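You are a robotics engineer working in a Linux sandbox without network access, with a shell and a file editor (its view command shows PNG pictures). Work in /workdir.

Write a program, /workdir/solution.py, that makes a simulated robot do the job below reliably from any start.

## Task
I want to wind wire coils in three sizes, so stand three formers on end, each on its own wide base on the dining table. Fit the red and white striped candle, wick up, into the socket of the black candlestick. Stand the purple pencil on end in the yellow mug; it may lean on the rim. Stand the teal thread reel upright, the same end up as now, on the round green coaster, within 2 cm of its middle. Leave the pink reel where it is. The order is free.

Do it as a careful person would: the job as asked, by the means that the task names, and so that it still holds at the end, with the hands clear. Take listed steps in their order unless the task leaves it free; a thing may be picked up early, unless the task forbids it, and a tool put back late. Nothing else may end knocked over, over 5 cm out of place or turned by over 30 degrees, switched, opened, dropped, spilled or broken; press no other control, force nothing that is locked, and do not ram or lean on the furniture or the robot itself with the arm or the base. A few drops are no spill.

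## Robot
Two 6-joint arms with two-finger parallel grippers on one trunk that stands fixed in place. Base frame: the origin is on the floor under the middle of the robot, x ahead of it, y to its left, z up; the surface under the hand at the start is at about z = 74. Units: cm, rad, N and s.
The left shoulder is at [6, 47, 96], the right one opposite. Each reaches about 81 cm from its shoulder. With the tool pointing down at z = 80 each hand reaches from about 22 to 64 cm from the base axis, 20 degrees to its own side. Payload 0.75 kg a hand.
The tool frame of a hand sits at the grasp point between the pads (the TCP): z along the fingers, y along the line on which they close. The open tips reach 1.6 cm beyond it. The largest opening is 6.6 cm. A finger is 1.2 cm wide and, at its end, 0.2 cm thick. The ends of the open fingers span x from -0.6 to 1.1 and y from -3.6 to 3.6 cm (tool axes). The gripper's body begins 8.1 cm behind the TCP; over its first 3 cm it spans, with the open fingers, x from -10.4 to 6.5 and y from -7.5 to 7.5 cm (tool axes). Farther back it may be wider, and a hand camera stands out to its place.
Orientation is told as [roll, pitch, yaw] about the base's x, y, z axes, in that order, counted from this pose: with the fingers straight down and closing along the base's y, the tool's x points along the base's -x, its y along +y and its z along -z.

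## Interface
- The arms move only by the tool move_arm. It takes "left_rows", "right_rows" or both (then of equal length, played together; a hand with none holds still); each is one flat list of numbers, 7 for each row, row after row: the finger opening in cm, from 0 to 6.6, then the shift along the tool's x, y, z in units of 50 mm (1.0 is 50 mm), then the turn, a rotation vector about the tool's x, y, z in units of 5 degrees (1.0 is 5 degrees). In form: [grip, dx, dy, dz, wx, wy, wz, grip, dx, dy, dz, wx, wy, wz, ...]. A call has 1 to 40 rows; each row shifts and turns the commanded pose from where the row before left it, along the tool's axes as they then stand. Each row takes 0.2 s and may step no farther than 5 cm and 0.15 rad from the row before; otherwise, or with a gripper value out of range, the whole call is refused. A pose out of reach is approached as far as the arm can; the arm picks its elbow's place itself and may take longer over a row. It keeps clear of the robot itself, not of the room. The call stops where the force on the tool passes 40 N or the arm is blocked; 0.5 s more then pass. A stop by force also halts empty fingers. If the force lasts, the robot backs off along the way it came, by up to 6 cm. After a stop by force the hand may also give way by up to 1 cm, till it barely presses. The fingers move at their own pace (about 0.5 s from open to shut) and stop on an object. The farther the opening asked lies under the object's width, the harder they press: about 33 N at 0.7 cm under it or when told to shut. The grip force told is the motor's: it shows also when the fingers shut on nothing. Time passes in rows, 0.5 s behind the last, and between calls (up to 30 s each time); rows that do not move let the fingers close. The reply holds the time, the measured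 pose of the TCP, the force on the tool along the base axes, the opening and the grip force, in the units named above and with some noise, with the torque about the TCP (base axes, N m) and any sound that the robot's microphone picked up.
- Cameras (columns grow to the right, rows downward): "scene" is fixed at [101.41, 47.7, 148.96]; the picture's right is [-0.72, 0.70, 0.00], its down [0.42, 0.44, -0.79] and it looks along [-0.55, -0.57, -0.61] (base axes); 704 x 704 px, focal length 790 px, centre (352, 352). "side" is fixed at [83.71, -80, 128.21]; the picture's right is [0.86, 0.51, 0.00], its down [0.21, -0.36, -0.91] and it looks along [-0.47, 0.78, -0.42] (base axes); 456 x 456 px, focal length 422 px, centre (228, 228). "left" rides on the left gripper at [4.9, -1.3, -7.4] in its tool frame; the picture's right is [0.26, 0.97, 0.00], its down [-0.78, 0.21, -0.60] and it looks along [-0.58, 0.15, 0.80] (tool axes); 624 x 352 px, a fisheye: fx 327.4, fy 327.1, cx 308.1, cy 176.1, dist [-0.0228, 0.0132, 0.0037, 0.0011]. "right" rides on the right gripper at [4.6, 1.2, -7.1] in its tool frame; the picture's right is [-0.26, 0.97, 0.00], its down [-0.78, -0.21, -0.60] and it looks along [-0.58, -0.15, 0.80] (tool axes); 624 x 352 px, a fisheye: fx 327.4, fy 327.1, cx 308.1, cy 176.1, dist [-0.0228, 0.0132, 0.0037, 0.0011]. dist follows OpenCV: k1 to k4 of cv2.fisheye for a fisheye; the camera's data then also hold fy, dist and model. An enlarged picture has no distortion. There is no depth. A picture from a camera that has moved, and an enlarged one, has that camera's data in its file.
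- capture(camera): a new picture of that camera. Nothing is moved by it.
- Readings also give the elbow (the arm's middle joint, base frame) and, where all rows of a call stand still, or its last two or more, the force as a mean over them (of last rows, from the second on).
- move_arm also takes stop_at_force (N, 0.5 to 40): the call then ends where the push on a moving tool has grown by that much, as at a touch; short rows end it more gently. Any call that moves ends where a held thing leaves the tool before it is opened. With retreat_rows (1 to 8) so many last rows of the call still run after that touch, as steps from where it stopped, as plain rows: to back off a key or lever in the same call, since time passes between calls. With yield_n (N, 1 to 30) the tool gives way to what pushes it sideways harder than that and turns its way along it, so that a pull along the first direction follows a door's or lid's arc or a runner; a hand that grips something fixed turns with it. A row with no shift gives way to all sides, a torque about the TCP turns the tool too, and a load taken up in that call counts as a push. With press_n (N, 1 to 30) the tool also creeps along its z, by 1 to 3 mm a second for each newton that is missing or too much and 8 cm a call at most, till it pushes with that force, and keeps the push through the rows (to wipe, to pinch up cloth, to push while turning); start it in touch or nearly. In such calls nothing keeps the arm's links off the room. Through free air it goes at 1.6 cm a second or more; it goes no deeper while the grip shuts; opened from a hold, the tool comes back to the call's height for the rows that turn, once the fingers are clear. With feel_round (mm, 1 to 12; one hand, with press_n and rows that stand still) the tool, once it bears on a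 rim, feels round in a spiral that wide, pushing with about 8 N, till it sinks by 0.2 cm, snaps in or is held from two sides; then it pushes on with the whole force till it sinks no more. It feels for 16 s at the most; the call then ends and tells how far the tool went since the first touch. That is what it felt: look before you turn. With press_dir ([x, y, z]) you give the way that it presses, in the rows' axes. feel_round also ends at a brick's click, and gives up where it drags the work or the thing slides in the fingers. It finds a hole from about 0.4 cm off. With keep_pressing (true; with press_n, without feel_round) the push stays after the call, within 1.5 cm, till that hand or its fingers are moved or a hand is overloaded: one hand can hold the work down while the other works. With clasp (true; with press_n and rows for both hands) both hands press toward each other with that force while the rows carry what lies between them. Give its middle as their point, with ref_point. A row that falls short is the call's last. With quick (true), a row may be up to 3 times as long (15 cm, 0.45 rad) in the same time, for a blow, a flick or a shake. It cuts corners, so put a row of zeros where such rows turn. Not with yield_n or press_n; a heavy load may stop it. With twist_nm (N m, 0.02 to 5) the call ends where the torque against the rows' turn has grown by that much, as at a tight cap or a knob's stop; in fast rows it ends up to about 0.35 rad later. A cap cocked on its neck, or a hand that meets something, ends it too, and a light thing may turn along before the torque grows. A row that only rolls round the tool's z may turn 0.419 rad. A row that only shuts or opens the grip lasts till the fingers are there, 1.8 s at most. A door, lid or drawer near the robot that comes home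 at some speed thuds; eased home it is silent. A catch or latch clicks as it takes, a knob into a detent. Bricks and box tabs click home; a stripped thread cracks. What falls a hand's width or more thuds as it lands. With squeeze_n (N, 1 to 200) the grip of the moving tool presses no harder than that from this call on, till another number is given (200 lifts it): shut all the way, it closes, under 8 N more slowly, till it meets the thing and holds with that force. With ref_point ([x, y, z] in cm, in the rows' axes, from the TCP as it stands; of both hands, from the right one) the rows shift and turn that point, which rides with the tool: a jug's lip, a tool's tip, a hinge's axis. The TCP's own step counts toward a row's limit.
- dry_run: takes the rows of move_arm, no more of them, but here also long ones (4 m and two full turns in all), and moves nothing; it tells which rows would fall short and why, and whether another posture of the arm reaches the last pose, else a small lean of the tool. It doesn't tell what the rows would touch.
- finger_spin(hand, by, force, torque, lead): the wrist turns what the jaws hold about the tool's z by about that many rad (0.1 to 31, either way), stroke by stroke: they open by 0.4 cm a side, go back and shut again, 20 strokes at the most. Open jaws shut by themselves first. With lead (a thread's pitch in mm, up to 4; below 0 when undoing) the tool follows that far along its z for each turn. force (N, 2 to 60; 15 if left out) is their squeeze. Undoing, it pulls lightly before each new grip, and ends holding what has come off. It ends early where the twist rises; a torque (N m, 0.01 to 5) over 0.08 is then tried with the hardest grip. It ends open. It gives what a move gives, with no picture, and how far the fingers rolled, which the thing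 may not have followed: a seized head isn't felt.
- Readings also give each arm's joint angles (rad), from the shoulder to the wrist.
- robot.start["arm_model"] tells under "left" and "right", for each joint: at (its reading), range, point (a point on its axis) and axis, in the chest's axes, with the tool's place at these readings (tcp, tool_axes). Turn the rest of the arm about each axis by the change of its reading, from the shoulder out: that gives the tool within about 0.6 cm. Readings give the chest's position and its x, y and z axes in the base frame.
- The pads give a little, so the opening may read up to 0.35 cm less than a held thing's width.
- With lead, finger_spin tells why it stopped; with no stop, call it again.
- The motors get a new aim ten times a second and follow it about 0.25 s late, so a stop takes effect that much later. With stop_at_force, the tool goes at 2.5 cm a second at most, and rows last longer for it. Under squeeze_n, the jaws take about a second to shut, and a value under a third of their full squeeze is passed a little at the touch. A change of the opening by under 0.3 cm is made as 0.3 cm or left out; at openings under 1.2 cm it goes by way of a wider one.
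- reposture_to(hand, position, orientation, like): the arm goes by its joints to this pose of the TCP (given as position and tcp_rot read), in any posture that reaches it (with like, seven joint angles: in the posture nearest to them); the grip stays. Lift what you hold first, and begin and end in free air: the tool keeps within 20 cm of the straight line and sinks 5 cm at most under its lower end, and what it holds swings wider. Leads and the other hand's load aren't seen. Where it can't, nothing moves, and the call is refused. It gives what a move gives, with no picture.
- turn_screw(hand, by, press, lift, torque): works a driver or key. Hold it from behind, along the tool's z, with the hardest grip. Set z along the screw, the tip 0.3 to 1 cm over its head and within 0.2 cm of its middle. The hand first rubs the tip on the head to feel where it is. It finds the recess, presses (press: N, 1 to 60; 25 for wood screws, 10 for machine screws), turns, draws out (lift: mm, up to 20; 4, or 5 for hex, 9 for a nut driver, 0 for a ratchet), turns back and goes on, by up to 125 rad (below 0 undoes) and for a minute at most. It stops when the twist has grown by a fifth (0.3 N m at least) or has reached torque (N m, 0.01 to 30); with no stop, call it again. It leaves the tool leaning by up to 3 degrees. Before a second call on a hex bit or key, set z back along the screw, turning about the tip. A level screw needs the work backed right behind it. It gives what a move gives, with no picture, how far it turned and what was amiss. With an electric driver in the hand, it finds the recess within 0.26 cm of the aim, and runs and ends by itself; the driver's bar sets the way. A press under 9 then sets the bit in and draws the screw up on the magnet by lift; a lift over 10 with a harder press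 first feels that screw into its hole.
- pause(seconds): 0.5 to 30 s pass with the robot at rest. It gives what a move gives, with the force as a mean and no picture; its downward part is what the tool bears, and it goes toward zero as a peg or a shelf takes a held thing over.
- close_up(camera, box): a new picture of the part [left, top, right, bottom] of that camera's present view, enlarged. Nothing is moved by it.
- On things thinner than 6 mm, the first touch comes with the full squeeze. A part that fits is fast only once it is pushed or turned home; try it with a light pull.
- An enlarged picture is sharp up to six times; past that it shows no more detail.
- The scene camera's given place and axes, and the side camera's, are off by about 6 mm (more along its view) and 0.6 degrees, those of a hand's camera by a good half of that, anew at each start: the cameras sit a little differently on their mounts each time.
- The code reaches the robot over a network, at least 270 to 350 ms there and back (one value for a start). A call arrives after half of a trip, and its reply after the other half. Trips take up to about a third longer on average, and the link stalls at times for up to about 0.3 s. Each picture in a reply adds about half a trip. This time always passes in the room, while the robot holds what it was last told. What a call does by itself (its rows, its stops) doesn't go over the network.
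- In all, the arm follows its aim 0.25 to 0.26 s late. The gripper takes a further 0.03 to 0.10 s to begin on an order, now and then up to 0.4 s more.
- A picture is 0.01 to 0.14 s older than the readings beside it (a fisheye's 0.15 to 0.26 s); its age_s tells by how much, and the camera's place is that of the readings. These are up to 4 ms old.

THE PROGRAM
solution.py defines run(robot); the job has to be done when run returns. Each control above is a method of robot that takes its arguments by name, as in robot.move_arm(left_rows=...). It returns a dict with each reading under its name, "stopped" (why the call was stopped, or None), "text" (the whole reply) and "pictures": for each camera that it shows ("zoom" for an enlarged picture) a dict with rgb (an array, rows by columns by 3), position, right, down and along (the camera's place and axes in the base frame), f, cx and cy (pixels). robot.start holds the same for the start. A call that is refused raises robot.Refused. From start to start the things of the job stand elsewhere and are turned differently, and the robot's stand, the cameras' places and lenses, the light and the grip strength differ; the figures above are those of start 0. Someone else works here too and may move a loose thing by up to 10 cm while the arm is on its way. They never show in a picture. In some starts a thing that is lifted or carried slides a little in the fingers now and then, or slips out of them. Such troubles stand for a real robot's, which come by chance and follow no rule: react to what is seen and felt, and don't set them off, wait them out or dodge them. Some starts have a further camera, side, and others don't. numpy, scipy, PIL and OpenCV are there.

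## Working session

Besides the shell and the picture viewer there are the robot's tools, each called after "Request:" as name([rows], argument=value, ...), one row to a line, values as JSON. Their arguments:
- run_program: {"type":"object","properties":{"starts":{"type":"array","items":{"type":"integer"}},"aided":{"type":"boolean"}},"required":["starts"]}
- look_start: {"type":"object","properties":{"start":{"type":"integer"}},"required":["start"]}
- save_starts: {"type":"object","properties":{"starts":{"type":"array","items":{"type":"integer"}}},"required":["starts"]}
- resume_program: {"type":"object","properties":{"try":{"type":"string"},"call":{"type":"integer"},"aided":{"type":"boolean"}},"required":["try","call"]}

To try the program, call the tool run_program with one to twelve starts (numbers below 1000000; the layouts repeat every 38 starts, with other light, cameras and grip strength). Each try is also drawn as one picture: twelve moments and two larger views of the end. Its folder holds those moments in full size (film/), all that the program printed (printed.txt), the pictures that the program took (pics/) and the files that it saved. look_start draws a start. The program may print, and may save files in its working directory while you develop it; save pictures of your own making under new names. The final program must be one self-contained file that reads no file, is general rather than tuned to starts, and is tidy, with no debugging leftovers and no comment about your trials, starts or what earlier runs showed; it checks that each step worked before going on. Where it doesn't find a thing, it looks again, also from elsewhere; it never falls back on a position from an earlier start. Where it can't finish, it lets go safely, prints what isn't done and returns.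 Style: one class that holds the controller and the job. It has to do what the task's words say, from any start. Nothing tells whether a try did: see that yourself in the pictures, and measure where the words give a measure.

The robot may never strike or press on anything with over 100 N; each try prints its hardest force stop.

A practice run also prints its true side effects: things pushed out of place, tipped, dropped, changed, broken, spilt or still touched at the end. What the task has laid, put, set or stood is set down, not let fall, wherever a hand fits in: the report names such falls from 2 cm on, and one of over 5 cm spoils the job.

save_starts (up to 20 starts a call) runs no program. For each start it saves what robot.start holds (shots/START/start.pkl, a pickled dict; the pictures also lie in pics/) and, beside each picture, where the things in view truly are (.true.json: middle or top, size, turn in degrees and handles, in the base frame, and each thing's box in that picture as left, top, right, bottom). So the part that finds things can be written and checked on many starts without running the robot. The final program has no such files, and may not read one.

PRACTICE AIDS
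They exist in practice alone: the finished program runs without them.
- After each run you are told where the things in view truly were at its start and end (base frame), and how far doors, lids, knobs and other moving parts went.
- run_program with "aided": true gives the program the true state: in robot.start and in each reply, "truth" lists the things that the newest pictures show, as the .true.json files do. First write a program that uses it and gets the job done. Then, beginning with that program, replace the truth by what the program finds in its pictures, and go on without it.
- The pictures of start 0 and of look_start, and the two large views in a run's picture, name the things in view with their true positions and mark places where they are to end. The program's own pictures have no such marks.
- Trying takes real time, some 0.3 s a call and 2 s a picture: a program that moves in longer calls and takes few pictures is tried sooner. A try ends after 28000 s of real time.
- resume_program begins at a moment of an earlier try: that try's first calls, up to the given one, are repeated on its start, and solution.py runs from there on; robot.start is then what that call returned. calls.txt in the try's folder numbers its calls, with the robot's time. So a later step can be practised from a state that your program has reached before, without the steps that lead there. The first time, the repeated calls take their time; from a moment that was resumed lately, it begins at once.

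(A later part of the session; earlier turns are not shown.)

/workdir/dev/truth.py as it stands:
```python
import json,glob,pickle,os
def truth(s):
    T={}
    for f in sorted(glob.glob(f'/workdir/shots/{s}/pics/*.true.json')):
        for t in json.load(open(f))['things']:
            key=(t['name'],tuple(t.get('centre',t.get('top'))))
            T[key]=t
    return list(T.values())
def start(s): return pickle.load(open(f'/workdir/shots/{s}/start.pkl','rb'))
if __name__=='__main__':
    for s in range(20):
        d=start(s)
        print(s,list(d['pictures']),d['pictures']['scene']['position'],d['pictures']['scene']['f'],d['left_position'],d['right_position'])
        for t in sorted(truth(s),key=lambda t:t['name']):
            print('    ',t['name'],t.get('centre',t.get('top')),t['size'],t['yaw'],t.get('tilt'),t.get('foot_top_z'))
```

```bash
cd /workdir; cat > dev/list2.py <<'E'
import sys; sys.path.insert(0,'dev')
from truth import *
for s in range(20,40):
        d=start(s)
        print(s,list(d['pictures']),d['pictures']['scene']['position'],d['pictures']['scene']['f'],d['left_position'],d['right_position'])
        for t in sorted(truth(s),key=lambda t:t['name']):
            if t['name']=='candlestick' or (t['name']=='mug' and 'centre' in t): continue
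            print('    ',t['name'][-8:],t.get('centre',t.get('top')),t['size'],t['yaw'])
E
python3 dev/list2.py
python3 - <<'E'
import sys; sys.path.insert(0,'/workdir/dev')
from truth import *
import numpy as np, cv2
for k in range(0,40,10):
    ims=[]
    for s in range(k,k+10):
        im=cv2.resize(start(s)['pictures']['scene']['rgb'],(400,400),interpolation=cv2.INTER_AREA)
        cv2.putText(im,str(s),(5,25),0,0.9,(255,0,0),2)
        ims.append(im)
    ims+= [ims[0]*0]*2
    cv2.imwrite(f'/workdir/out/sheet{k}.png',np.vstack([np.hstack(ims[i:i+4]) for i in (0,4,8)])[:,:,::-1])
E
```

```text
20 ['scene', 'right', 'left', 'side'] [ 95.07 -78.53 162.74] 967.1 [27.38, 9.73, 112.01] [29.75, -19.35, 112.15]
     coaster [55.3, -2.6, 74.6] [9.6, 9.6, 0.6] 115.0
     d pencil [31.5, -16.0, 74.6] [15.7, 0.7, 0.7] -83.0
     k socket [51.3, 11.7, 93.5] [2.4, 2.4] 0.0
     d candle [40.2, 14.1, 75.3] [2.1, 2.1, 36.0] 0.0
     ead reel [21.3, -13.2, 76.5] [3.0, 3.0, 4.5] 118.0
     ead reel [28.3, 11.6, 76.5] [3.0, 3.0, 4.5] 0.0
21 ['scene', 'right', 'left', 'side'] [ 96.52 -10.94 167.74] 724.4 [26.51, 11.87, 111.96] [27.55, -9.13, 111.91]
     coaster [51.9, 4.6, 74.6] [9.6, 9.6, 0.6] 101.0
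     d pencil [43.2, -14.2, 74.6] [15.7, 0.7, 0.7] 64.0
     k socket [51.0, 19.4, 93.5] [2.4, 2.4] 7.0
     mug [67.4, -15.8, 74.7] [5.0, 5.0] 36.0
     d candle [39.7, 20.7, 75.3] [2.1, 2.1, 36.0] 7.0
     ead reel [27.6, -0.6, 76.5] [3.0, 3.0, 4.5] 63.0
     ead reel [28.2, 16.8, 76.5] [3.0, 3.0, 4.5] 7.0
22 ['scene', 'right', 'left', 'side'] [109.9    3.62 147.76] 843.3 [28.72, 4.55, 111.7] [28.51, -21.11, 111.87]
     coaster [57.8, -14.9, 74.2] [9.6, 9.6, 0.6] 89.0
     d pencil [34.5, -29.3, 74.3] [15.7, 0.7, 0.7] 92.0
     k socket [62.1, -0.6, 93.1] [2.4, 2.4] -5.0
     mug [62.3, -29.7, 74.3] [5.0, 5.0] -94.0
     d candle [51.3, 2.9, 75.0] [2.1, 2.1, 36.0] -5.0
     ead reel [29.7, -18.1, 76.2] [3.0, 3.0, 4.5] -48.0
     ead reel [39.2, 1.5, 76.2] [3.0, 3.0, 4.5] -5.0
23 ['scene', 'right', 'left', 'side'] [ 89.71  -7.82 166.22] 829.8 [25.82, 13.32, 114.8] [27.06, -10.41, 111.62]
     coaster [57.0, -5.0, 74.2] [9.6, 9.6, 0.6] 102.0
     d pencil [32.6, -18.1, 74.2] [15.7, 0.7, 0.7] -123.0
     k socket [58.0, 16.6, 93.1] [2.4, 2.4] 3.0
     mug [49.7, -23.9, 74.3] [5.0, 5.0] -138.0
     d candle [46.7, 18.5, 74.9] [2.1, 2.1, 36.0] 3.0
     ead reel [30.1, 11.5, 76.1] [3.0, 3.0, 4.5] -66.0
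     ead reel [35.0, 15.3, 76.1] [3.0, 3.0, 4.5] 3.0
24 ['scene', 'right', 'left', 'side'] [ 81.63 -22.61 167.33] 867.5 [30.04, 18.85, 111.44] [27.72, -8.77, 111.35]
     coaster [56.5, 3.7, 73.9] [9.6, 9.6, 0.6] -132.0
     d pencil [40.0, -9.1, 74.0] [15.7, 0.7, 0.7] -65.0
     k socket [48.4, 21.2, 92.8] [2.4, 2.4] 4.0
     mug [53.3, -18.3, 74.0] [5.0, 5.0] 94.0
     d candle [37.2, 22.9, 74.7] [2.1, 2.1, 36.0] 4.0
     ead reel [29.4, 2.4, 75.9] [3.0, 3.0, 4.5] -91.0
     ead reel [25.5, 19.5, 75.9] [3.0, 3.0, 4.5] 4.0
25 ['scene', 'right', 'left', 'side'] [ 53.3  -72.26 176.46] 660.6 [30.01, 46.96, 115.78] [31.13, -28.03, 114.51]
     coaster [65.9, -22.1, 74.7] [9.6, 9.6, 0.6] -10.0
     d pencil [40.6, -32.3, 74.7] [15.7, 0.7, 0.7] 80.0
     k socket [52.5, -5.1, 93.6] [2.4, 2.4] 2.0
     mug [59.3, -51.0, 74.8] [5.0, 5.0] -108.0
     d candle [41.2, -3.1, 75.4] [2.1, 2.1, 36.0] 2.0
     ead reel [30.2, -19.6, 76.6] [3.0, 3.0, 4.5] 166.0
     ead reel [29.5, -6.1, 76.6] [3.0, 3.0, 4.5] 2.0
26 ['scene', 'right', 'left', 'side'] [ 82.98 -14.63 174.17] 893.1 [26.95, 10.83, 113.67] [31.28, -16.56, 111.32]
     coaster [56.5, -7.2, 73.9] [9.6, 9.6, 0.6] -88.0
     d pencil [25.9, -24.2, 73.9] [15.7, 0.7, 0.7] -171.0
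     k socket [51.4, 15.3, 92.8] [2.4, 2.4] -1.0
     mug [56.7, -27.2, 74.0] [5.0, 5.0] -90.0
     d candle [40.3, 18.0, 74.6] [2.1, 2.1, 36.0] -1.0
     ead reel [33.0, 5.2, 75.8] [3.0, 3.0, 4.5] -107.0
     ead reel [28.4, 15.7, 75.8] [3.0, 3.0, 4.5] -1.0
27 ['scene', 'right', 'left', 'side'] [ 62.84 -73.98 141.1 ] 664.3 [27.83, 8.38, 111.59] [30.68, -17.85, 114.42]
     coaster [49.5, -20.0, 74.1] [9.6, 9.6, 0.6] 138.0
     d pencil [43.6, -32.2, 74.2] [15.7, 0.7, 0.7] 0.0
     k socket [54.9, 6.9, 93.0] [2.4, 2.4] -5.0
     mug [62.9, -25.7, 74.2] [5.0, 5.0] 42.0
     d candle [44.0, 10.4, 74.9] [2.1, 2.1, 36.0] -5.0
     ead reel [27.3, 3.2, 76.1] [3.0, 3.0, 4.5] -25.0
     ead reel [32.0, 9.0, 76.1] [3.0, 3.0, 4.5] -5.0
28 ['scene', 'right', 'left', 'side'] [112.92  21.26 141.79] 813.4 [26.16, 12.7, 111.5] [27.14, -10.31, 111.38]
     coaster [56.3, 2.8, 74.0] [9.6, 9.6, 0.6] 12.0
     d pencil [47.9, -10.5, 74.0] [15.7, 0.7, 0.7] 131.0
     k socket [52.7, 18.7, 92.9] [2.4, 2.4] -1.0
     mug [42.8, -22.5, 74.1] [5.0, 5.0] -174.0
     d candle [41.6, 21.5, 74.7] [2.1, 2.1, 36.0] -1.0
     ead reel [32.8, 0.4, 75.9] [3.0, 3.0, 4.5] 108.0
     ead reel [29.7, 19.3, 75.9] [3.0, 3.0, 4.5] -1.0
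29 ['scene', 'right', 'left', 'side'] [103.11  25.36 164.28] 767.9 [29.46, 19.72, 112.15] [27.23, -10.04, 112.1]
     coaster [61.0, 4.3, 74.6] [9.6, 9.6, 0.6] -61.0
     d pencil [42.8, -6.7, 74.7] [15.7, 0.7, 0.7] 111.0
     k socket [53.1, 23.4, 93.5] [2.4, 2.4] -3.0
     mug [59.1, -20.1, 74.7] [5.0, 5.0] -26.0
     d candle [42.1, 26.4, 75.4] [2.1, 2.1, 36.0] -3.0
     ead reel [24.1, -2.1, 76.6] [3.0, 3.0, 4.5] 29.0
     ead reel [30.2, 24.5, 76.6] [3.0, 3.0, 4.5] -3.0
30 ['scene', 'right', 'left', 'side'] [ 95.37 -62.88 153.77] 590.3 [32.27, 32.66, 112.05] [30.03, -46.99, 115.75]
     coaster [69.4, 21.6, 74.4] [9.6, 9.6, 0.6] 86.0
     d pencil [35.7, 8.4, 74.5] [15.7, 0.7, 0.7] 0.0
     k socket [54.4, 33.5, 93.3] [2.4, 2.4] 5.0
     mug [64.1, -9.2, 74.5] [5.0, 5.0] 168.0
     d candle [43.0, 35.0, 75.2] [2.1, 2.1, 36.0] 5.0
     ead reel [29.1, 19.5, 76.4] [3.0, 3.0, 4.5] -9.0
     ead reel [31.5, 31.4, 76.4] [3.0, 3.0, 4.5] 5.0
31 ['scene', 'right', 'left', 'side'] [ 95.63  36.09 178.59] 875.3 [30.03, 47.0, 115.77] [29.04, -30.14, 114.44]
     coaster [63.6, -18.2, 74.3] [9.6, 9.6, 0.6] -144.0
     d pencil [36.3, -43.3, 74.4] [15.7, 0.7, 0.7] -35.0
     k socket [58.7, -2.4, 93.2] [2.4, 2.4] 2.0
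     mug [73.9, -32.1, 74.4] [5.0, 5.0] 17.0
     d candle [47.5, -0.3, 75.1] [2.1, 2.1, 36.0] 2.0
     ead reel [35.4, -25.0, 76.3] [3.0, 3.0, 4.5] 28.0
32 ['scene', 'right', 'left', 'side'] [115.13   2.91 159.92] 602.8 [39.69, 47.01, 112.35] [32.43, -26.47, 112.79]
     coaster [63.6, -15.4, 75.2] [9.6, 9.6, 0.6] 118.0
     d pencil [31.5, -29.0, 75.3] [15.7, 0.7, 0.7] -160.0
     k socket [53.2, 2.8, 94.1] [2.4, 2.4] -6.0
     mug [54.6, -32.0, 75.3] [5.0, 5.0] -60.0
     d candle [42.4, 6.5, 76.0] [2.1, 2.1, 36.0] -6.0
     ead reel [29.6, -18.8, 77.2] [3.0, 3.0, 4.5] 72.0
33 ['scene', 'right', 'left', 'side'] [ 84.23 -41.4  160.38] 855.0 [26.71, 11.41, 111.36] [31.15, -16.91, 111.38]
     coaster [59.9, -7.7, 73.9] [9.6, 9.6, 0.6] 62.0
     d pencil [36.0, -12.5, 74.0] [15.7, 0.7, 0.7] -3.0
     k socket [52.3, 10.4, 92.8] [2.4, 2.4] -5.0
     mug [47.9, -29.2, 74.0] [5.0, 5.0] 76.0
     d candle [41.4, 13.8, 74.7] [2.1, 2.1, 36.0] -5.0
     ead reel [33.6, 0.0, 75.9] [3.0, 3.0, 4.5] 66.0
     ead reel [29.3, 12.3, 75.9] [3.0, 3.0, 4.5] -5.0
34 ['scene', 'right', 'left', 'side'] [ 94.93 -15.61 153.88] 866.6 [27.42, 9.62, 111.35] [26.34, -12.16, 111.41]
     coaster [48.2, -4.1, 73.9] [9.6, 9.6, 0.6] 177.0
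     d pencil [23.3, -26.0, 74.0] [15.7, 0.7, 0.7] 167.0
     k socket [51.8, 9.8, 92.8] [2.4, 2.4] -1.0
     mug [56.3, -16.4, 74.0] [5.0, 5.0] -173.0
     d candle [40.7, 12.5, 74.6] [2.1, 2.1, 36.0] -1.0
     ead reel [30.1, -1.3, 75.8] [3.0, 3.0, 4.5] 19.0
     ead reel [28.8, 10.2, 75.8] [3.0, 3.0, 4.5] -1.0
35 ['scene', 'right', 'left', 'side'] [101.82 -18.46 181.76] 525.6 [33.14, 34.56, 111.81] [30.02, -47.02, 115.75]
     coaster [65.0, 27.9, 74.2] [9.6, 9.6, 0.6] 176.0
     d pencil [38.8, -0.7, 74.3] [15.7, 0.7, 0.7] 58.0
     k socket [54.2, 41.3, 93.1] [2.4, 2.4] 0.0
     mug [53.6, 1.9, 74.3] [5.0, 5.0] -170.0
     d candle [43.1, 43.7, 75.0] [2.1, 2.1, 36.0] 0.0
     ead reel [36.6, 15.6, 76.2] [3.0, 3.0, 4.5] 10.0
     ead reel [31.2, 41.2, 76.2] [3.0, 3.0, 4.5] 0.0
36 ['scene', 'right', 'left', 'side'] [ 65.65 -54.45 161.85] 783.8 [28.18, 7.11, 110.79] [29.05, -20.39, 114.09]
     coaster [57.5, -15.3, 73.3] [9.6, 9.6, 0.6] 58.0
     d pencil [35.8, -27.6, 73.4] [15.7, 0.7, 0.7] 114.0
     k socket [56.2, 3.4, 92.2] [2.4, 2.4] -4.0
     mug [56.5, -28.5, 73.4] [5.0, 5.0] -74.0
     d candle [45.3, 6.7, 74.0] [2.1, 2.1, 36.0] -4.0
     ead reel [27.2, -3.6, 75.2] [3.0, 3.0, 4.5] 170.0
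     ead reel [33.3, 5.1, 75.2] [3.0, 3.0, 4.5] -4.0
37 ['scene', 'right', 'left', 'side'] [109.09  13.26 150.38] 791.9 [27.29, 9.93, 111.48] [27.42, -9.46, 111.52]
     coaster [57.4, 2.6, 74.0] [9.6, 9.6, 0.6] 177.0
     d pencil [41.4, -17.9, 74.1] [15.7, 0.7, 0.7] -101.0
     k socket [51.1, 18.8, 92.9] [2.4, 2.4] 1.0
     mug [61.6, -12.3, 74.1] [5.0, 5.0] 143.0
     d candle [39.9, 21.2, 74.8] [2.1, 2.1, 36.0] 1.0
     ead reel [30.5, -3.0, 76.0] [3.0, 3.0, 4.5] -113.0
     ead reel [28.1, 18.6, 76.0] [3.0, 3.0, 4.5] 1.0
38 ['scene', 'right', 'left', 'side'] [ 89.76  23.07 174.62] 779.9 [27.44, 9.62, 111.78] [29.31, -19.93, 111.9]
     coaster [62.8, -9.9, 74.3] [9.6, 9.6, 0.6] 56.0
     d pencil [32.1, -15.8, 74.4] [15.7, 0.7, 0.7] -11.0
     k socket [57.2, 6.2, 93.2] [2.4, 2.4] -4.0
     d candle [46.3, 9.5, 75.1] [2.1, 2.1, 36.0] -4.0
     ead reel [29.4, 2.9, 76.3] [3.0, 3.0, 4.5] 156.0
     ead reel [34.3, 7.9, 76.3] [3.0, 3.0, 4.5] -4.0
39 ['scene', 'right', 'left', 'side'] [ 89.33  60.19 161.9 ] 640.0 [30.03, 47.07, 115.75] [29.57, -19.69, 112.8]
     coaster [65.0, -11.6, 75.2] [9.6, 9.6, 0.6] 167.0
     d pencil [36.9, -31.5, 75.3] [15.7, 0.7, 0.7] -109.0
     k socket [53.9, 3.7, 94.1] [2.4, 2.4] -5.0
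     mug [51.2, -39.6, 75.3] [5.0, 5.0] 145.0
     d candle [43.0, 7.1, 76.0] [2.1, 2.1, 36.0] -5.0
     ead reel [27.5, -4.6, 77.2] [3.0, 3.0, 4.5] -105.0
     ead reel [31.0, 5.6, 77.2] [3.0, 3.0, 4.5] -5.0
```

View /workdir/out/sheet0.png

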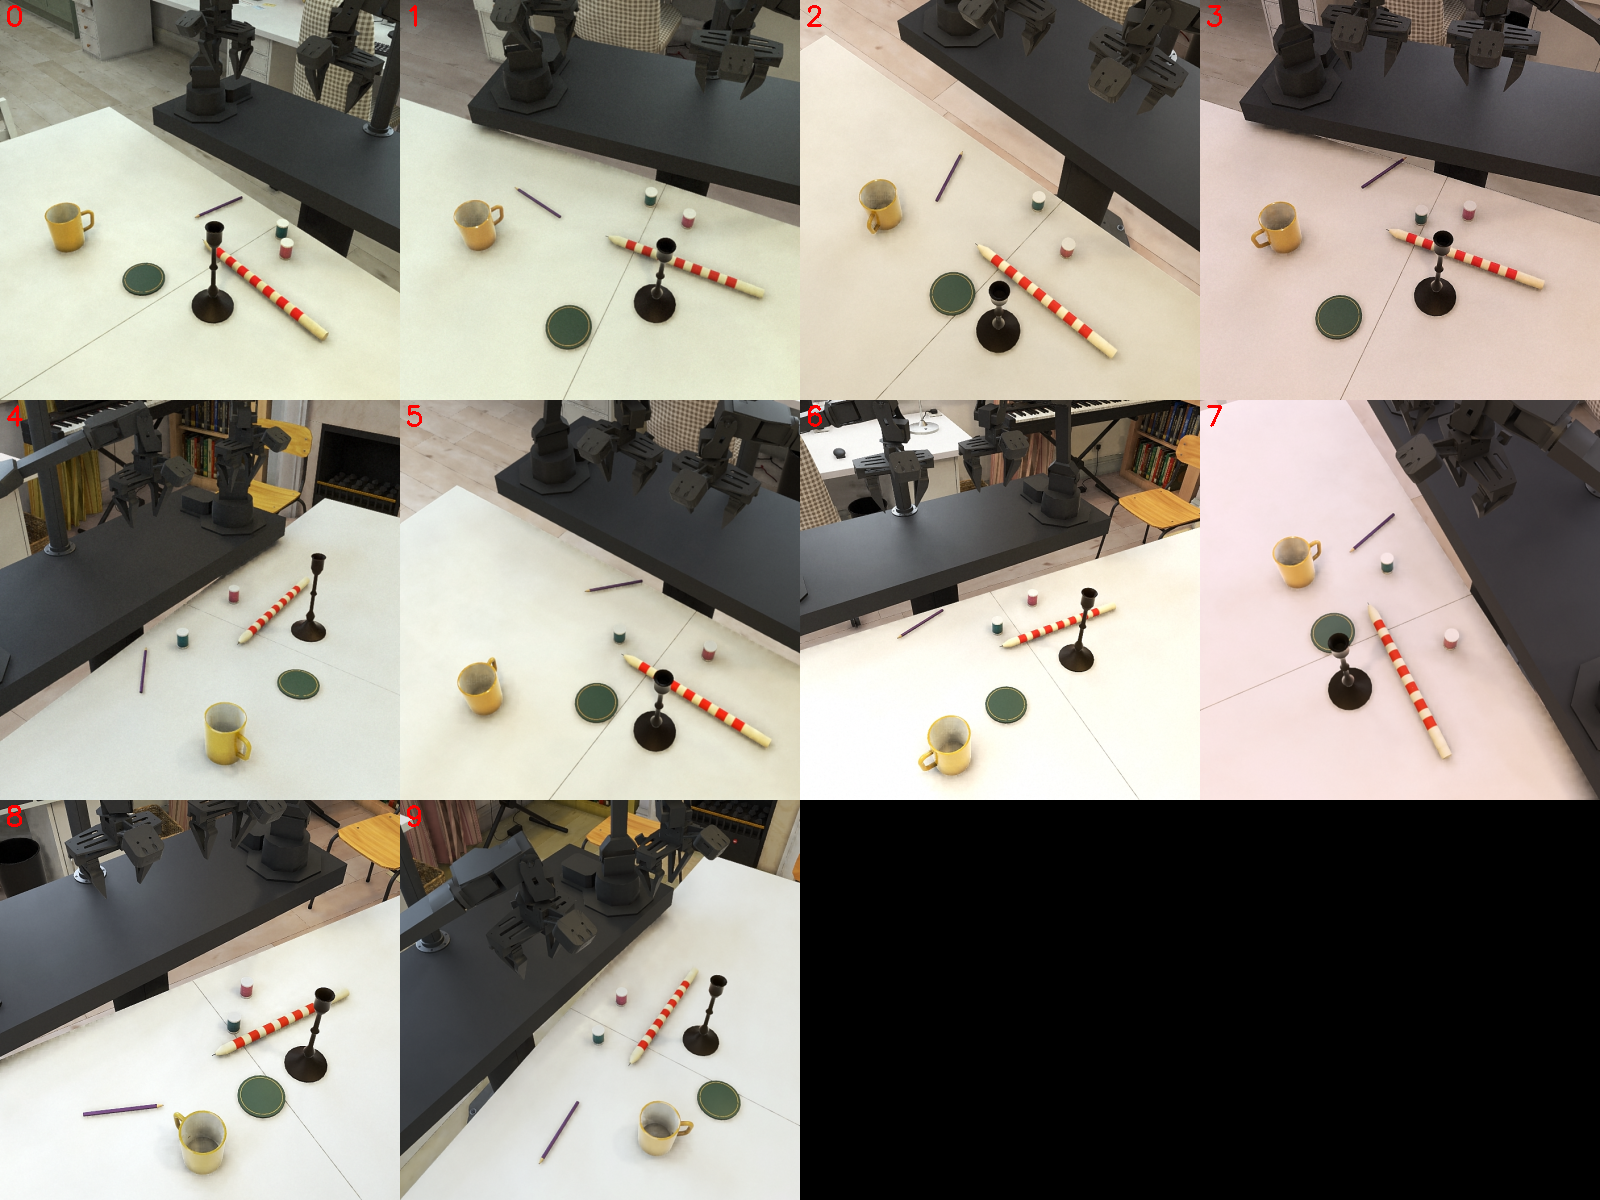

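View /workdir/out/sheet10.png

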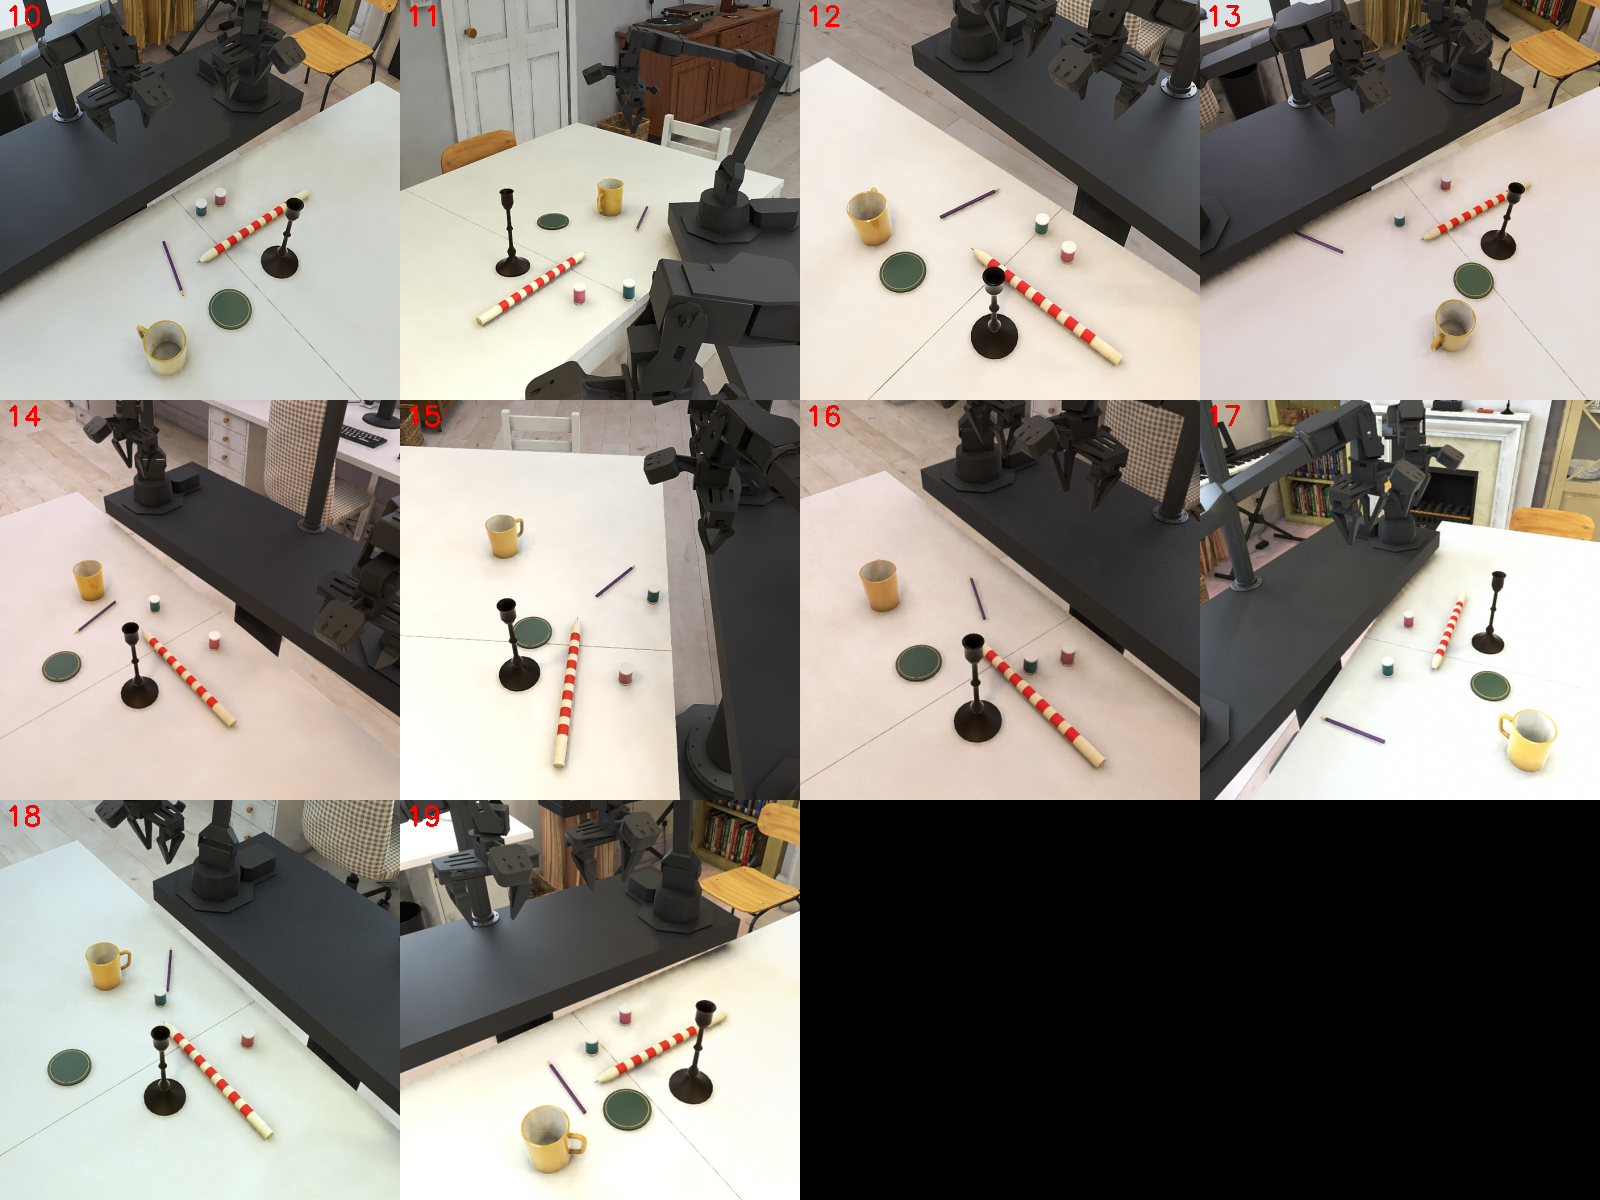

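View /workdir/out/sheet20.png

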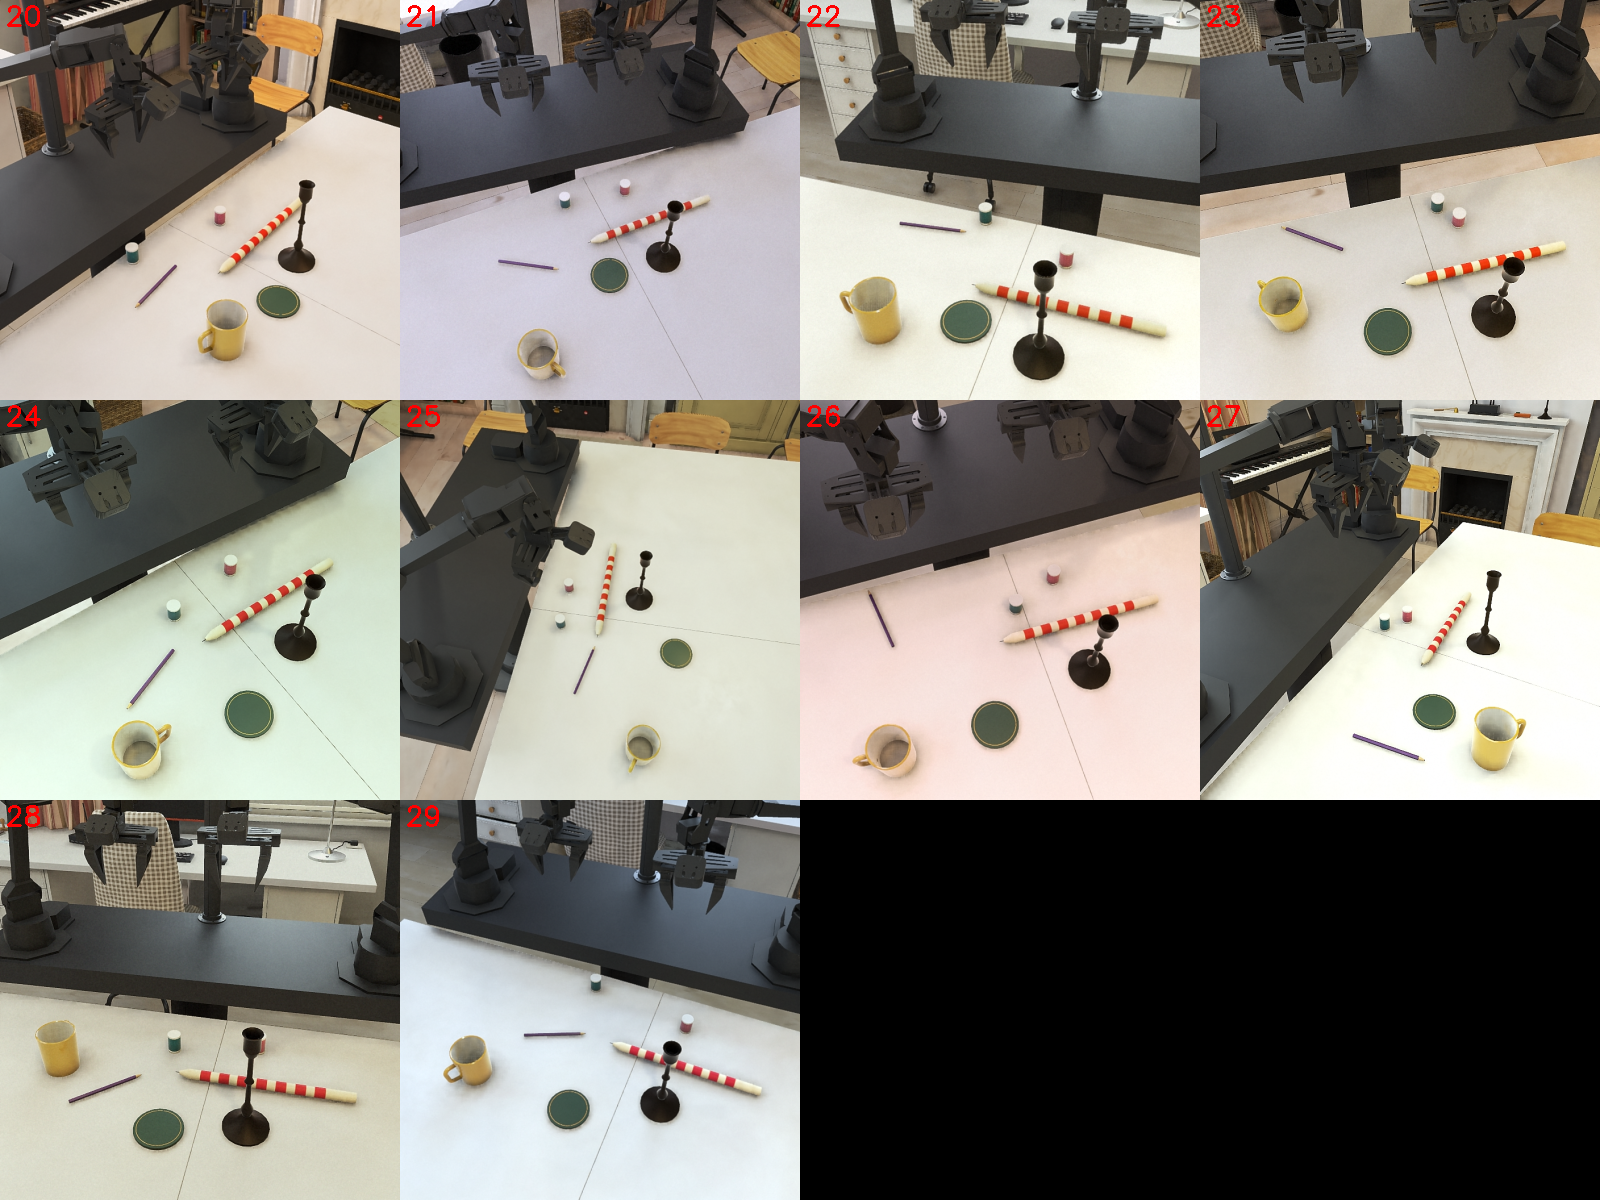

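View /workdir/out/sheet30.png

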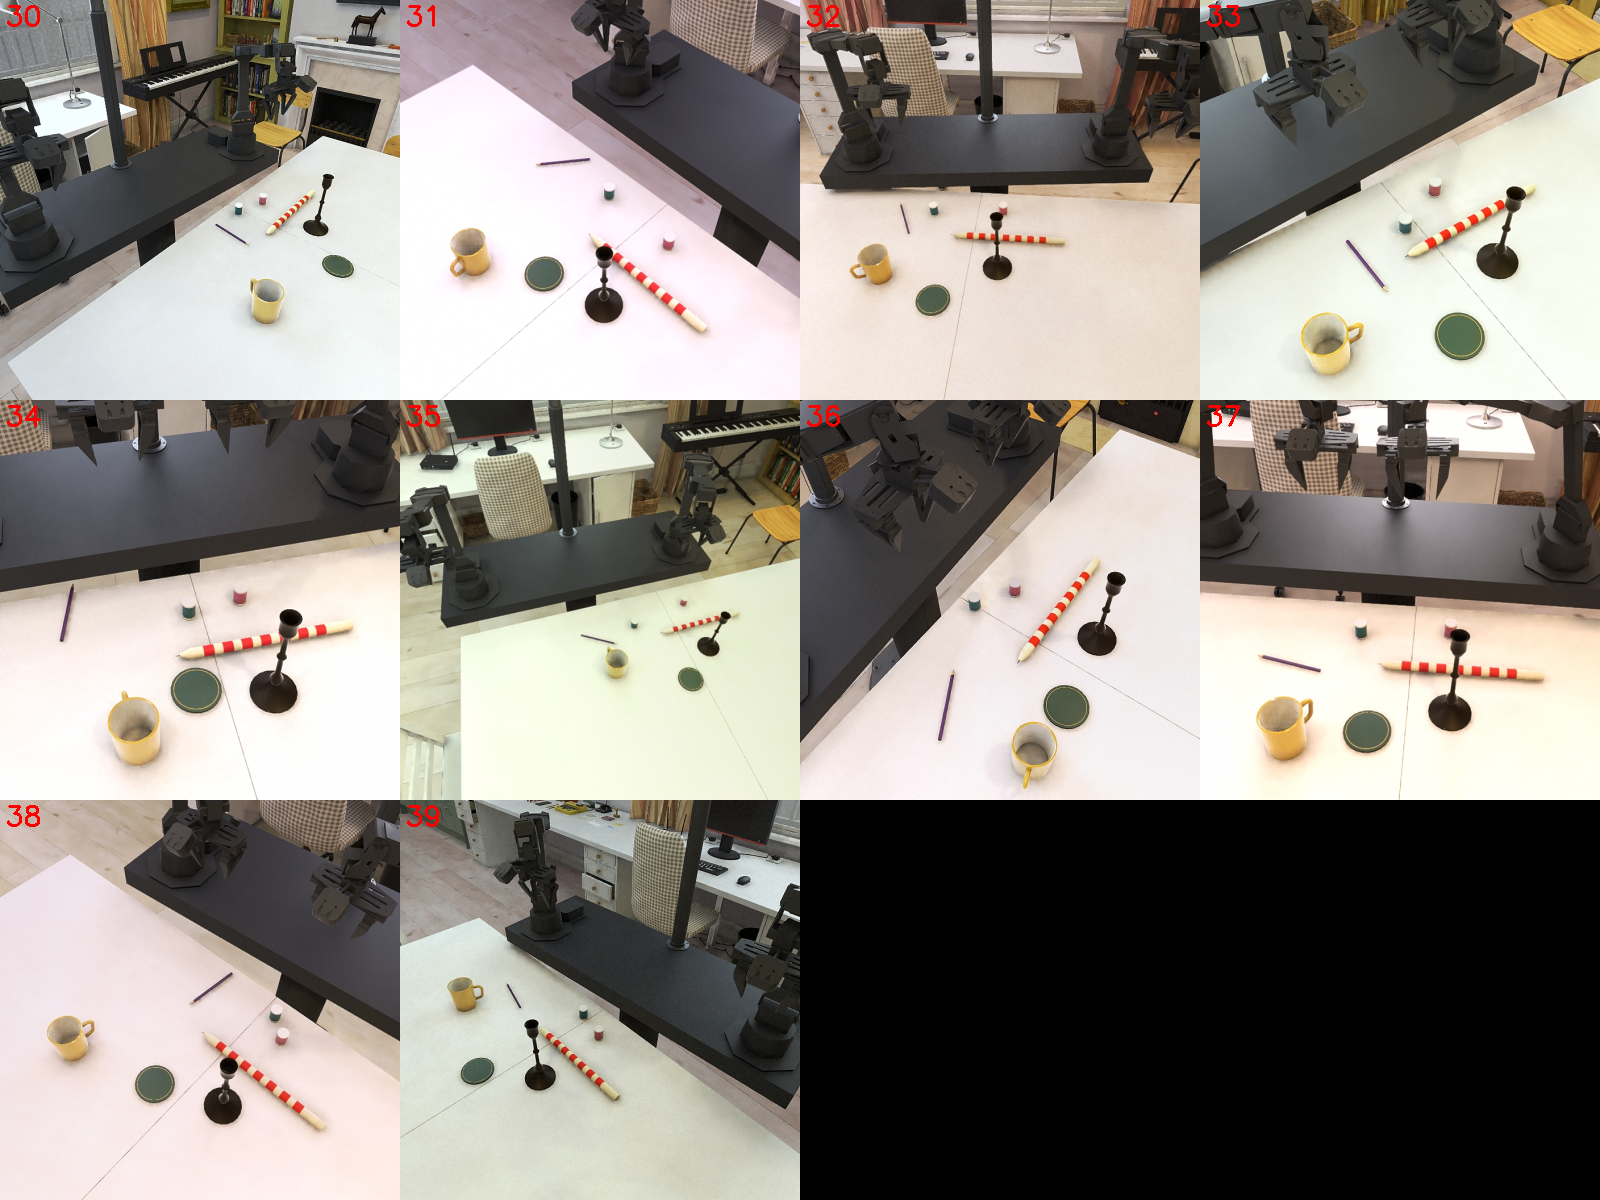

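```bash
cd /workdir; cat > dev/cams.py <<'E'
import sys; sys.path.insert(0,'/workdir/dev')
from truth import *
import numpy as np, cv2
from scipy.spatial.transform import Rotation as Rot
np.set_printoptions(precision=2,suppress=True,linewidth=200)
R0=np.diag([-1.,1,-1])
for s in range(40):
    d=start(s)
    o=f'{s:2d} '
    for h in ('left','right'):
        p=d['pictures'][h]
        R=Rot.from_euler('xyz',d[h+'_tcp_rot']).as_matrix()@R0
        o+=f"{R.T@(p['position']-np.array(d[h+'_position']))} {R.T@p['along']} {p['f']} {p['rgb'].shape[:2]} {p.get('model')} | "
    p=d['pictures'].get('side')
    if p: o+=f"{p['position']} {p['f']} {p['rgb'].shape[:2]} {p.get('model')} {d['pictures']['scene'].get('model')}"
    print(o)
for cam,sz in (('side',(300,300)),('right',(390,220))):
    ims=[]
    for s in range(20):
        im=cv2.resize(start(s)['pictures'][cam]['rgb'],sz,interpolation=cv2.INTER_AREA)
        cv2.putText(im,str(s),(5,25),0,0.9,(255,0,0),2)
        ims.append(im)
    n=5 if cam=='side' else 4
    cv2.imwrite(f'/workdir/out/sheet_{cam}.png',np.vstack([np.hstack(ims[i:i+n]) for i in range(0,20,n)])[:,:,::-1])
E
python3 dev/cams.py
```

```text
 0 [ 4.95 -1.41 -7.41] [-0.58  0.15  0.8 ] 327.4 (352, 624) fisheye | [ 4.58  1.2  -7.07] [-0.58 -0.15  0.8 ] 327.4 (352, 624) fisheye | [ 83.71 -80.   128.21] 422.3 (456, 456) None None
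 1 [ 4.9  -1.41 -7.42] [-0.58  0.15  0.8 ] 327.4 (352, 624) fisheye | [ 4.83  1.24 -7.39] [-0.57 -0.15  0.8 ] 327.4 (352, 624) fisheye | [ 58.01  70.42 135.89] 456.8 (456, 456) None None
 2 [ 4.93 -1.41 -7.4 ] [-0.58  0.15  0.8 ] 327.4 (352, 624) fisheye | [ 4.83  1.24 -7.38] [-0.58 -0.15  0.8 ] 327.4 (352, 624) fisheye | [ 21.2   83.28 134.87] 476.4 (456, 456) None None
 3 [ 4.92 -1.38 -7.39] [-0.58  0.15  0.8 ] 327.4 (352, 624) fisheye | [ 4.82  1.24 -7.36] [-0.58 -0.15  0.8 ] 327.4 (352, 624) fisheye | [104.64 -53.99 126.56] 452.4 (456, 456) None None
 4 [ 4.92 -1.38 -7.43] [-0.58  0.15  0.8 ] 327.4 (352, 624) fisheye | [ 4.82  1.2  -7.37] [-0.58 -0.15  0.8 ] 327.4 (352, 624) fisheye | [101.98  58.79 132.88] 493.5 (456, 456) None None
 5 [ 4.95 -1.39 -7.42] [-0.58  0.15  0.8 ] 327.4 (352, 624) fisheye | [ 4.82  1.22 -7.37] [-0.58 -0.15  0.8 ] 327.4 (352, 624) fisheye | [ 47.15 -75.55 134.72] 384.6 (456, 456) None None
 6 [ 4.93 -1.39 -7.43] [-0.57  0.15  0.8 ] 327.4 (352, 624) fisheye | [ 4.82  1.23 -7.35] [-0.58 -0.15  0.8 ] 327.4 (352, 624) fisheye | [ 78.98  87.23 126.66] 492.1 (456, 456) None None
 7 [ 4.93 -1.39 -7.4 ] [-0.58  0.15  0.8 ] 327.4 (352, 624) fisheye | [ 4.8   1.27 -7.37] [-0.58 -0.15  0.8 ] 327.4 (352, 624) fisheye | [ 71.64  84.64 114.5 ] 431.2 (456, 456) None None
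 8 [ 4.94 -1.39 -7.42] [-0.58  0.15  0.8 ] 327.4 (352, 624) fisheye | [ 4.8   1.22 -7.37] [-0.58 -0.15  0.8 ] 327.4 (352, 624) fisheye | [ 63.49  74.32 134.29] 450.0 (456, 456) None None
 9 [ 4.94 -1.4  -7.42] [-0.58  0.15  0.8 ] 327.4 (352, 624) fisheye | [ 4.81  1.23 -7.37] [-0.58 -0.15  0.8 ] 327.4 (352, 624) fisheye | [113.36 -30.28 120.12] 495.7 (456, 456) None None
10 [ 4.94 -1.41 -7.41] [-0.58  0.15  0.8 ] 327.4 (352, 624) fisheye | [ 4.8   1.21 -7.36] [-0.58 -0.15  0.8 ] 327.4 (352, 624) fisheye | [117.31   9.87 128.85] 491.2 (456, 456) None None
11 [ 4.92 -1.38 -7.38] [-0.58  0.15  0.8 ] 327.4 (352, 624) fisheye | [ 4.81  1.24 -7.36] [-0.58 -0.15  0.8 ] 327.4 (352, 624) fisheye | [139.68  84.93 126.82] 495.2 (456, 456) None None
12 [ 4.9  -1.42 -7.4 ] [-0.58  0.15  0.8 ] 327.4 (352, 624) fisheye | [ 4.81  1.23 -7.35] [-0.58 -0.15  0.8 ] 327.4 (352, 624) fisheye | [ 20.46  80.88 132.46] 471.4 (456, 456) None None
13 [ 4.92 -1.4  -7.41] [-0.58  0.15  0.8 ] 327.4 (352, 624) fisheye | [ 4.81  1.26 -7.38] [-0.58 -0.15  0.8 ] 327.4 (352, 624) fisheye | [120.85   6.73 118.71] 442.7 (456, 456) None None
14 [ 4.92 -1.4  -7.38] [-0.58  0.15  0.8 ] 327.4 (352, 624) fisheye | [ 4.79  1.25 -7.39] [-0.58 -0.15  0.8 ] 327.4 (352, 624) fisheye | [ 87.25 -67.2  134.  ] 495.1 (456, 456) None None
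15 [ 4.92 -1.4  -7.43] [-0.58  0.15  0.8 ] 327.4 (352, 624) fisheye | [ 4.8   1.24 -7.38] [-0.58 -0.15  0.8 ] 327.4 (352, 624) fisheye | [ 74.95 -76.93 130.81] 421.8 (456, 456) None None
16 [ 4.83 -1.39 -7.3 ] [-0.57  0.15  0.8 ] 327.4 (352, 624) fisheye | [ 4.79  1.25 -7.37] [-0.58 -0.15  0.8 ] 327.4 (352, 624) fisheye | [ 27.42  89.5  114.97] 457.4 (456, 456) None None
17 [ 4.93 -1.39 -7.42] [-0.58  0.15  0.8 ] 327.4 (352, 624) fisheye | [ 4.83  1.27 -7.36] [-0.58 -0.16  0.8 ] 327.4 (352, 624) fisheye | [112.49 -36.99 117.05] 426.2 (456, 456) None None
18 [ 4.95 -1.4  -7.39] [-0.58  0.15  0.8 ] 327.4 (352, 624) fisheye | [ 4.82  1.24 -7.36] [-0.58 -0.15  0.8 ] 327.4 (352, 624) fisheye | [103.06 -67.18 131.44] 479.4 (456, 456) None None
19 [ 4.92 -1.4  -7.41] [-0.58  0.15  0.8 ] 327.4 (352, 624) fisheye | [ 4.8   1.24 -7.37] [-0.58 -0.15  0.8 ] 327.4 (352, 624) fisheye | [ 91.74 104.17 140.23] 626.4 (456, 456) None None
20 [ 4.91 -1.42 -7.4 ] [-0.58  0.16  0.8 ] 327.4 (352, 624) fisheye | [ 4.81  1.22 -7.36] [-0.58 -0.15  0.8 ] 327.4 (352, 624) fisheye | [ 44.38  81.39 134.81] 466.8 (456, 456) None None
21 [ 4.92 -1.42 -7.41] [-0.58  0.15  0.8 ] 327.4 (352, 624) fisheye | [ 4.82  1.25 -7.4 ] [-0.58 -0.15  0.8 ] 327.4 (352, 624) fisheye | [ 58.93  92.08 124.83] 479.8 (456, 456) None None
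22 [ 4.94 -1.42 -7.38] [-0.58  0.15  0.8 ] 327.4 (352, 624) fisheye | [ 4.8   1.26 -7.37] [-0.58 -0.15  0.8 ] 327.4 (352, 624) fisheye | [ 29.79 -89.83 123.66] 449.3 (456, 456) None None
23 [ 4.9  -1.43 -7.38] [-0.58  0.15  0.8 ] 327.4 (352, 624) fisheye | [ 4.82  1.26 -7.37] [-0.58 -0.16  0.8 ] 327.4 (352, 624) fisheye | [ 94.4  -56.22 119.05] 445.6 (456, 456) None None
24 [ 4.92 -1.42 -7.4 ] [-0.58  0.15  0.8 ] 327.4 (352, 624) fisheye | [ 4.82  1.25 -7.38] [-0.57 -0.15  0.8 ] 327.4 (352, 624) fisheye | [ 38.44  93.16 121.96] 447.6 (456, 456) None None
25 [ 4.94 -1.41 -7.38] [-0.58  0.16  0.8 ] 327.4 (352, 624) fisheye | [ 4.83  1.25 -7.37] [-0.58 -0.15  0.8 ] 327.4 (352, 624) fisheye | [  98.13 -125.04  136.31] 626.4 (456, 456) None None
26 [ 4.93 -1.42 -7.42] [-0.58  0.15  0.8 ] 327.4 (352, 624) fisheye | [ 4.81  1.23 -7.38] [-0.58 -0.15  0.8 ] 327.4 (352, 624) fisheye | [118.7  -20.85 117.47] 454.5 (456, 456) None None
27 [ 4.92 -1.42 -7.4 ] [-0.58  0.15  0.8 ] 327.4 (352, 624) fisheye | [ 4.82  1.28 -7.38] [-0.58 -0.16  0.8 ] 327.4 (352, 624) fisheye | [ 23.25  77.98 118.42] 451.1 (456, 456) None None
28 [ 4.88 -1.4  -7.35] [-0.58  0.15  0.8 ] 327.4 (352, 624) fisheye | [ 4.83  1.22 -7.36] [-0.58 -0.15  0.8 ] 327.4 (352, 624) fisheye | [ 80.55 -62.03 129.64] 462.7 (456, 456) None None
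29 [ 4.92 -1.4  -7.4 ] [-0.58  0.15  0.8 ] 327.4 (352, 624) fisheye | [ 4.82  1.24 -7.39] [-0.58 -0.15  0.8 ] 327.4 (352, 624) fisheye | [ 95.53  78.2  124.94] 489.6 (456, 456) None None
30 [ 4.94 -1.41 -7.4 ] [-0.58  0.15  0.8 ] 327.4 (352, 624) fisheye | [ 4.84  1.26 -7.37] [-0.58 -0.15  0.8 ] 327.4 (352, 624) fisheye | [ 125.68 -148.43  126.17] 626.4 (456, 456) None None
31 [ 4.91 -1.38 -7.4 ] [-0.58  0.15  0.8 ] 327.4 (352, 624) fisheye | [ 4.82  1.25 -7.36] [-0.58 -0.15  0.8 ] 327.4 (352, 624) fisheye | [ 67.8   93.5  127.92] 486.6 (456, 456) None None
32 [ 4.94 -1.4  -7.4 ] [-0.58  0.15  0.8 ] 327.4 (352, 624) fisheye | [ 4.81  1.24 -7.36] [-0.58 -0.15  0.8 ] 327.4 (352, 624) fisheye | [ 62.53 -83.81 118.28] 425.4 (456, 456) None None
33 [ 4.92 -1.42 -7.39] [-0.58  0.15  0.8 ] 327.4 (352, 624) fisheye | [ 4.81  1.24 -7.34] [-0.58 -0.15  0.8 ] 327.4 (352, 624) fisheye | [ 88.14  69.22 116.85] 459.6 (456, 456) None None
34 [ 4.94 -1.42 -7.43] [-0.58  0.15  0.8 ] 327.4 (352, 624) fisheye | [ 4.81  1.23 -7.36] [-0.58 -0.15  0.8 ] 327.4 (352, 624) fisheye | [ 57.33 -79.18 115.89] 443.4 (456, 456) None None
35 [ 4.94 -1.4  -7.43] [-0.58  0.15  0.8 ] 327.4 (352, 624) fisheye | [ 4.8   1.25 -7.36] [-0.57 -0.15  0.8 ] 327.4 (352, 624) fisheye | [ 72.63 -90.26 118.78] 473.0 (456, 456) None None
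36 [ 4.94 -1.43 -7.38] [-0.58  0.15  0.8 ] 327.4 (352, 624) fisheye | [ 4.83  1.22 -7.39] [-0.58 -0.15  0.8 ] 327.4 (352, 624) fisheye | [ 71.78  70.38 118.16] 434.7 (456, 456) None None
37 [ 4.95 -1.42 -7.42] [-0.58  0.15  0.8 ] 327.4 (352, 624) fisheye | [ 4.81  1.22 -7.38] [-0.58 -0.15  0.8 ] 327.4 (352, 624) fisheye | [ 41.75 -72.04 133.85] 421.3 (456, 456) None None
38 [ 4.93 -1.39 -7.4 ] [-0.58  0.15  0.8 ] 327.4 (352, 624) fisheye | [ 4.8   1.23 -7.36] [-0.58 -0.15  0.8 ] 327.4 (352, 624) fisheye | [  85.56 -110.61  151.92] 621.4 (456, 456) None None
39 [ 4.92 -1.44 -7.41] [-0.58  0.15  0.8 ] 327.4 (352, 624) fisheye | [ 4.8   1.27 -7.39] [-0.58 -0.15  0.8 ] 327.4 (352, 624) fisheye | [ 66.55 -89.67 119.42] 433.3 (456, 456) None None
```

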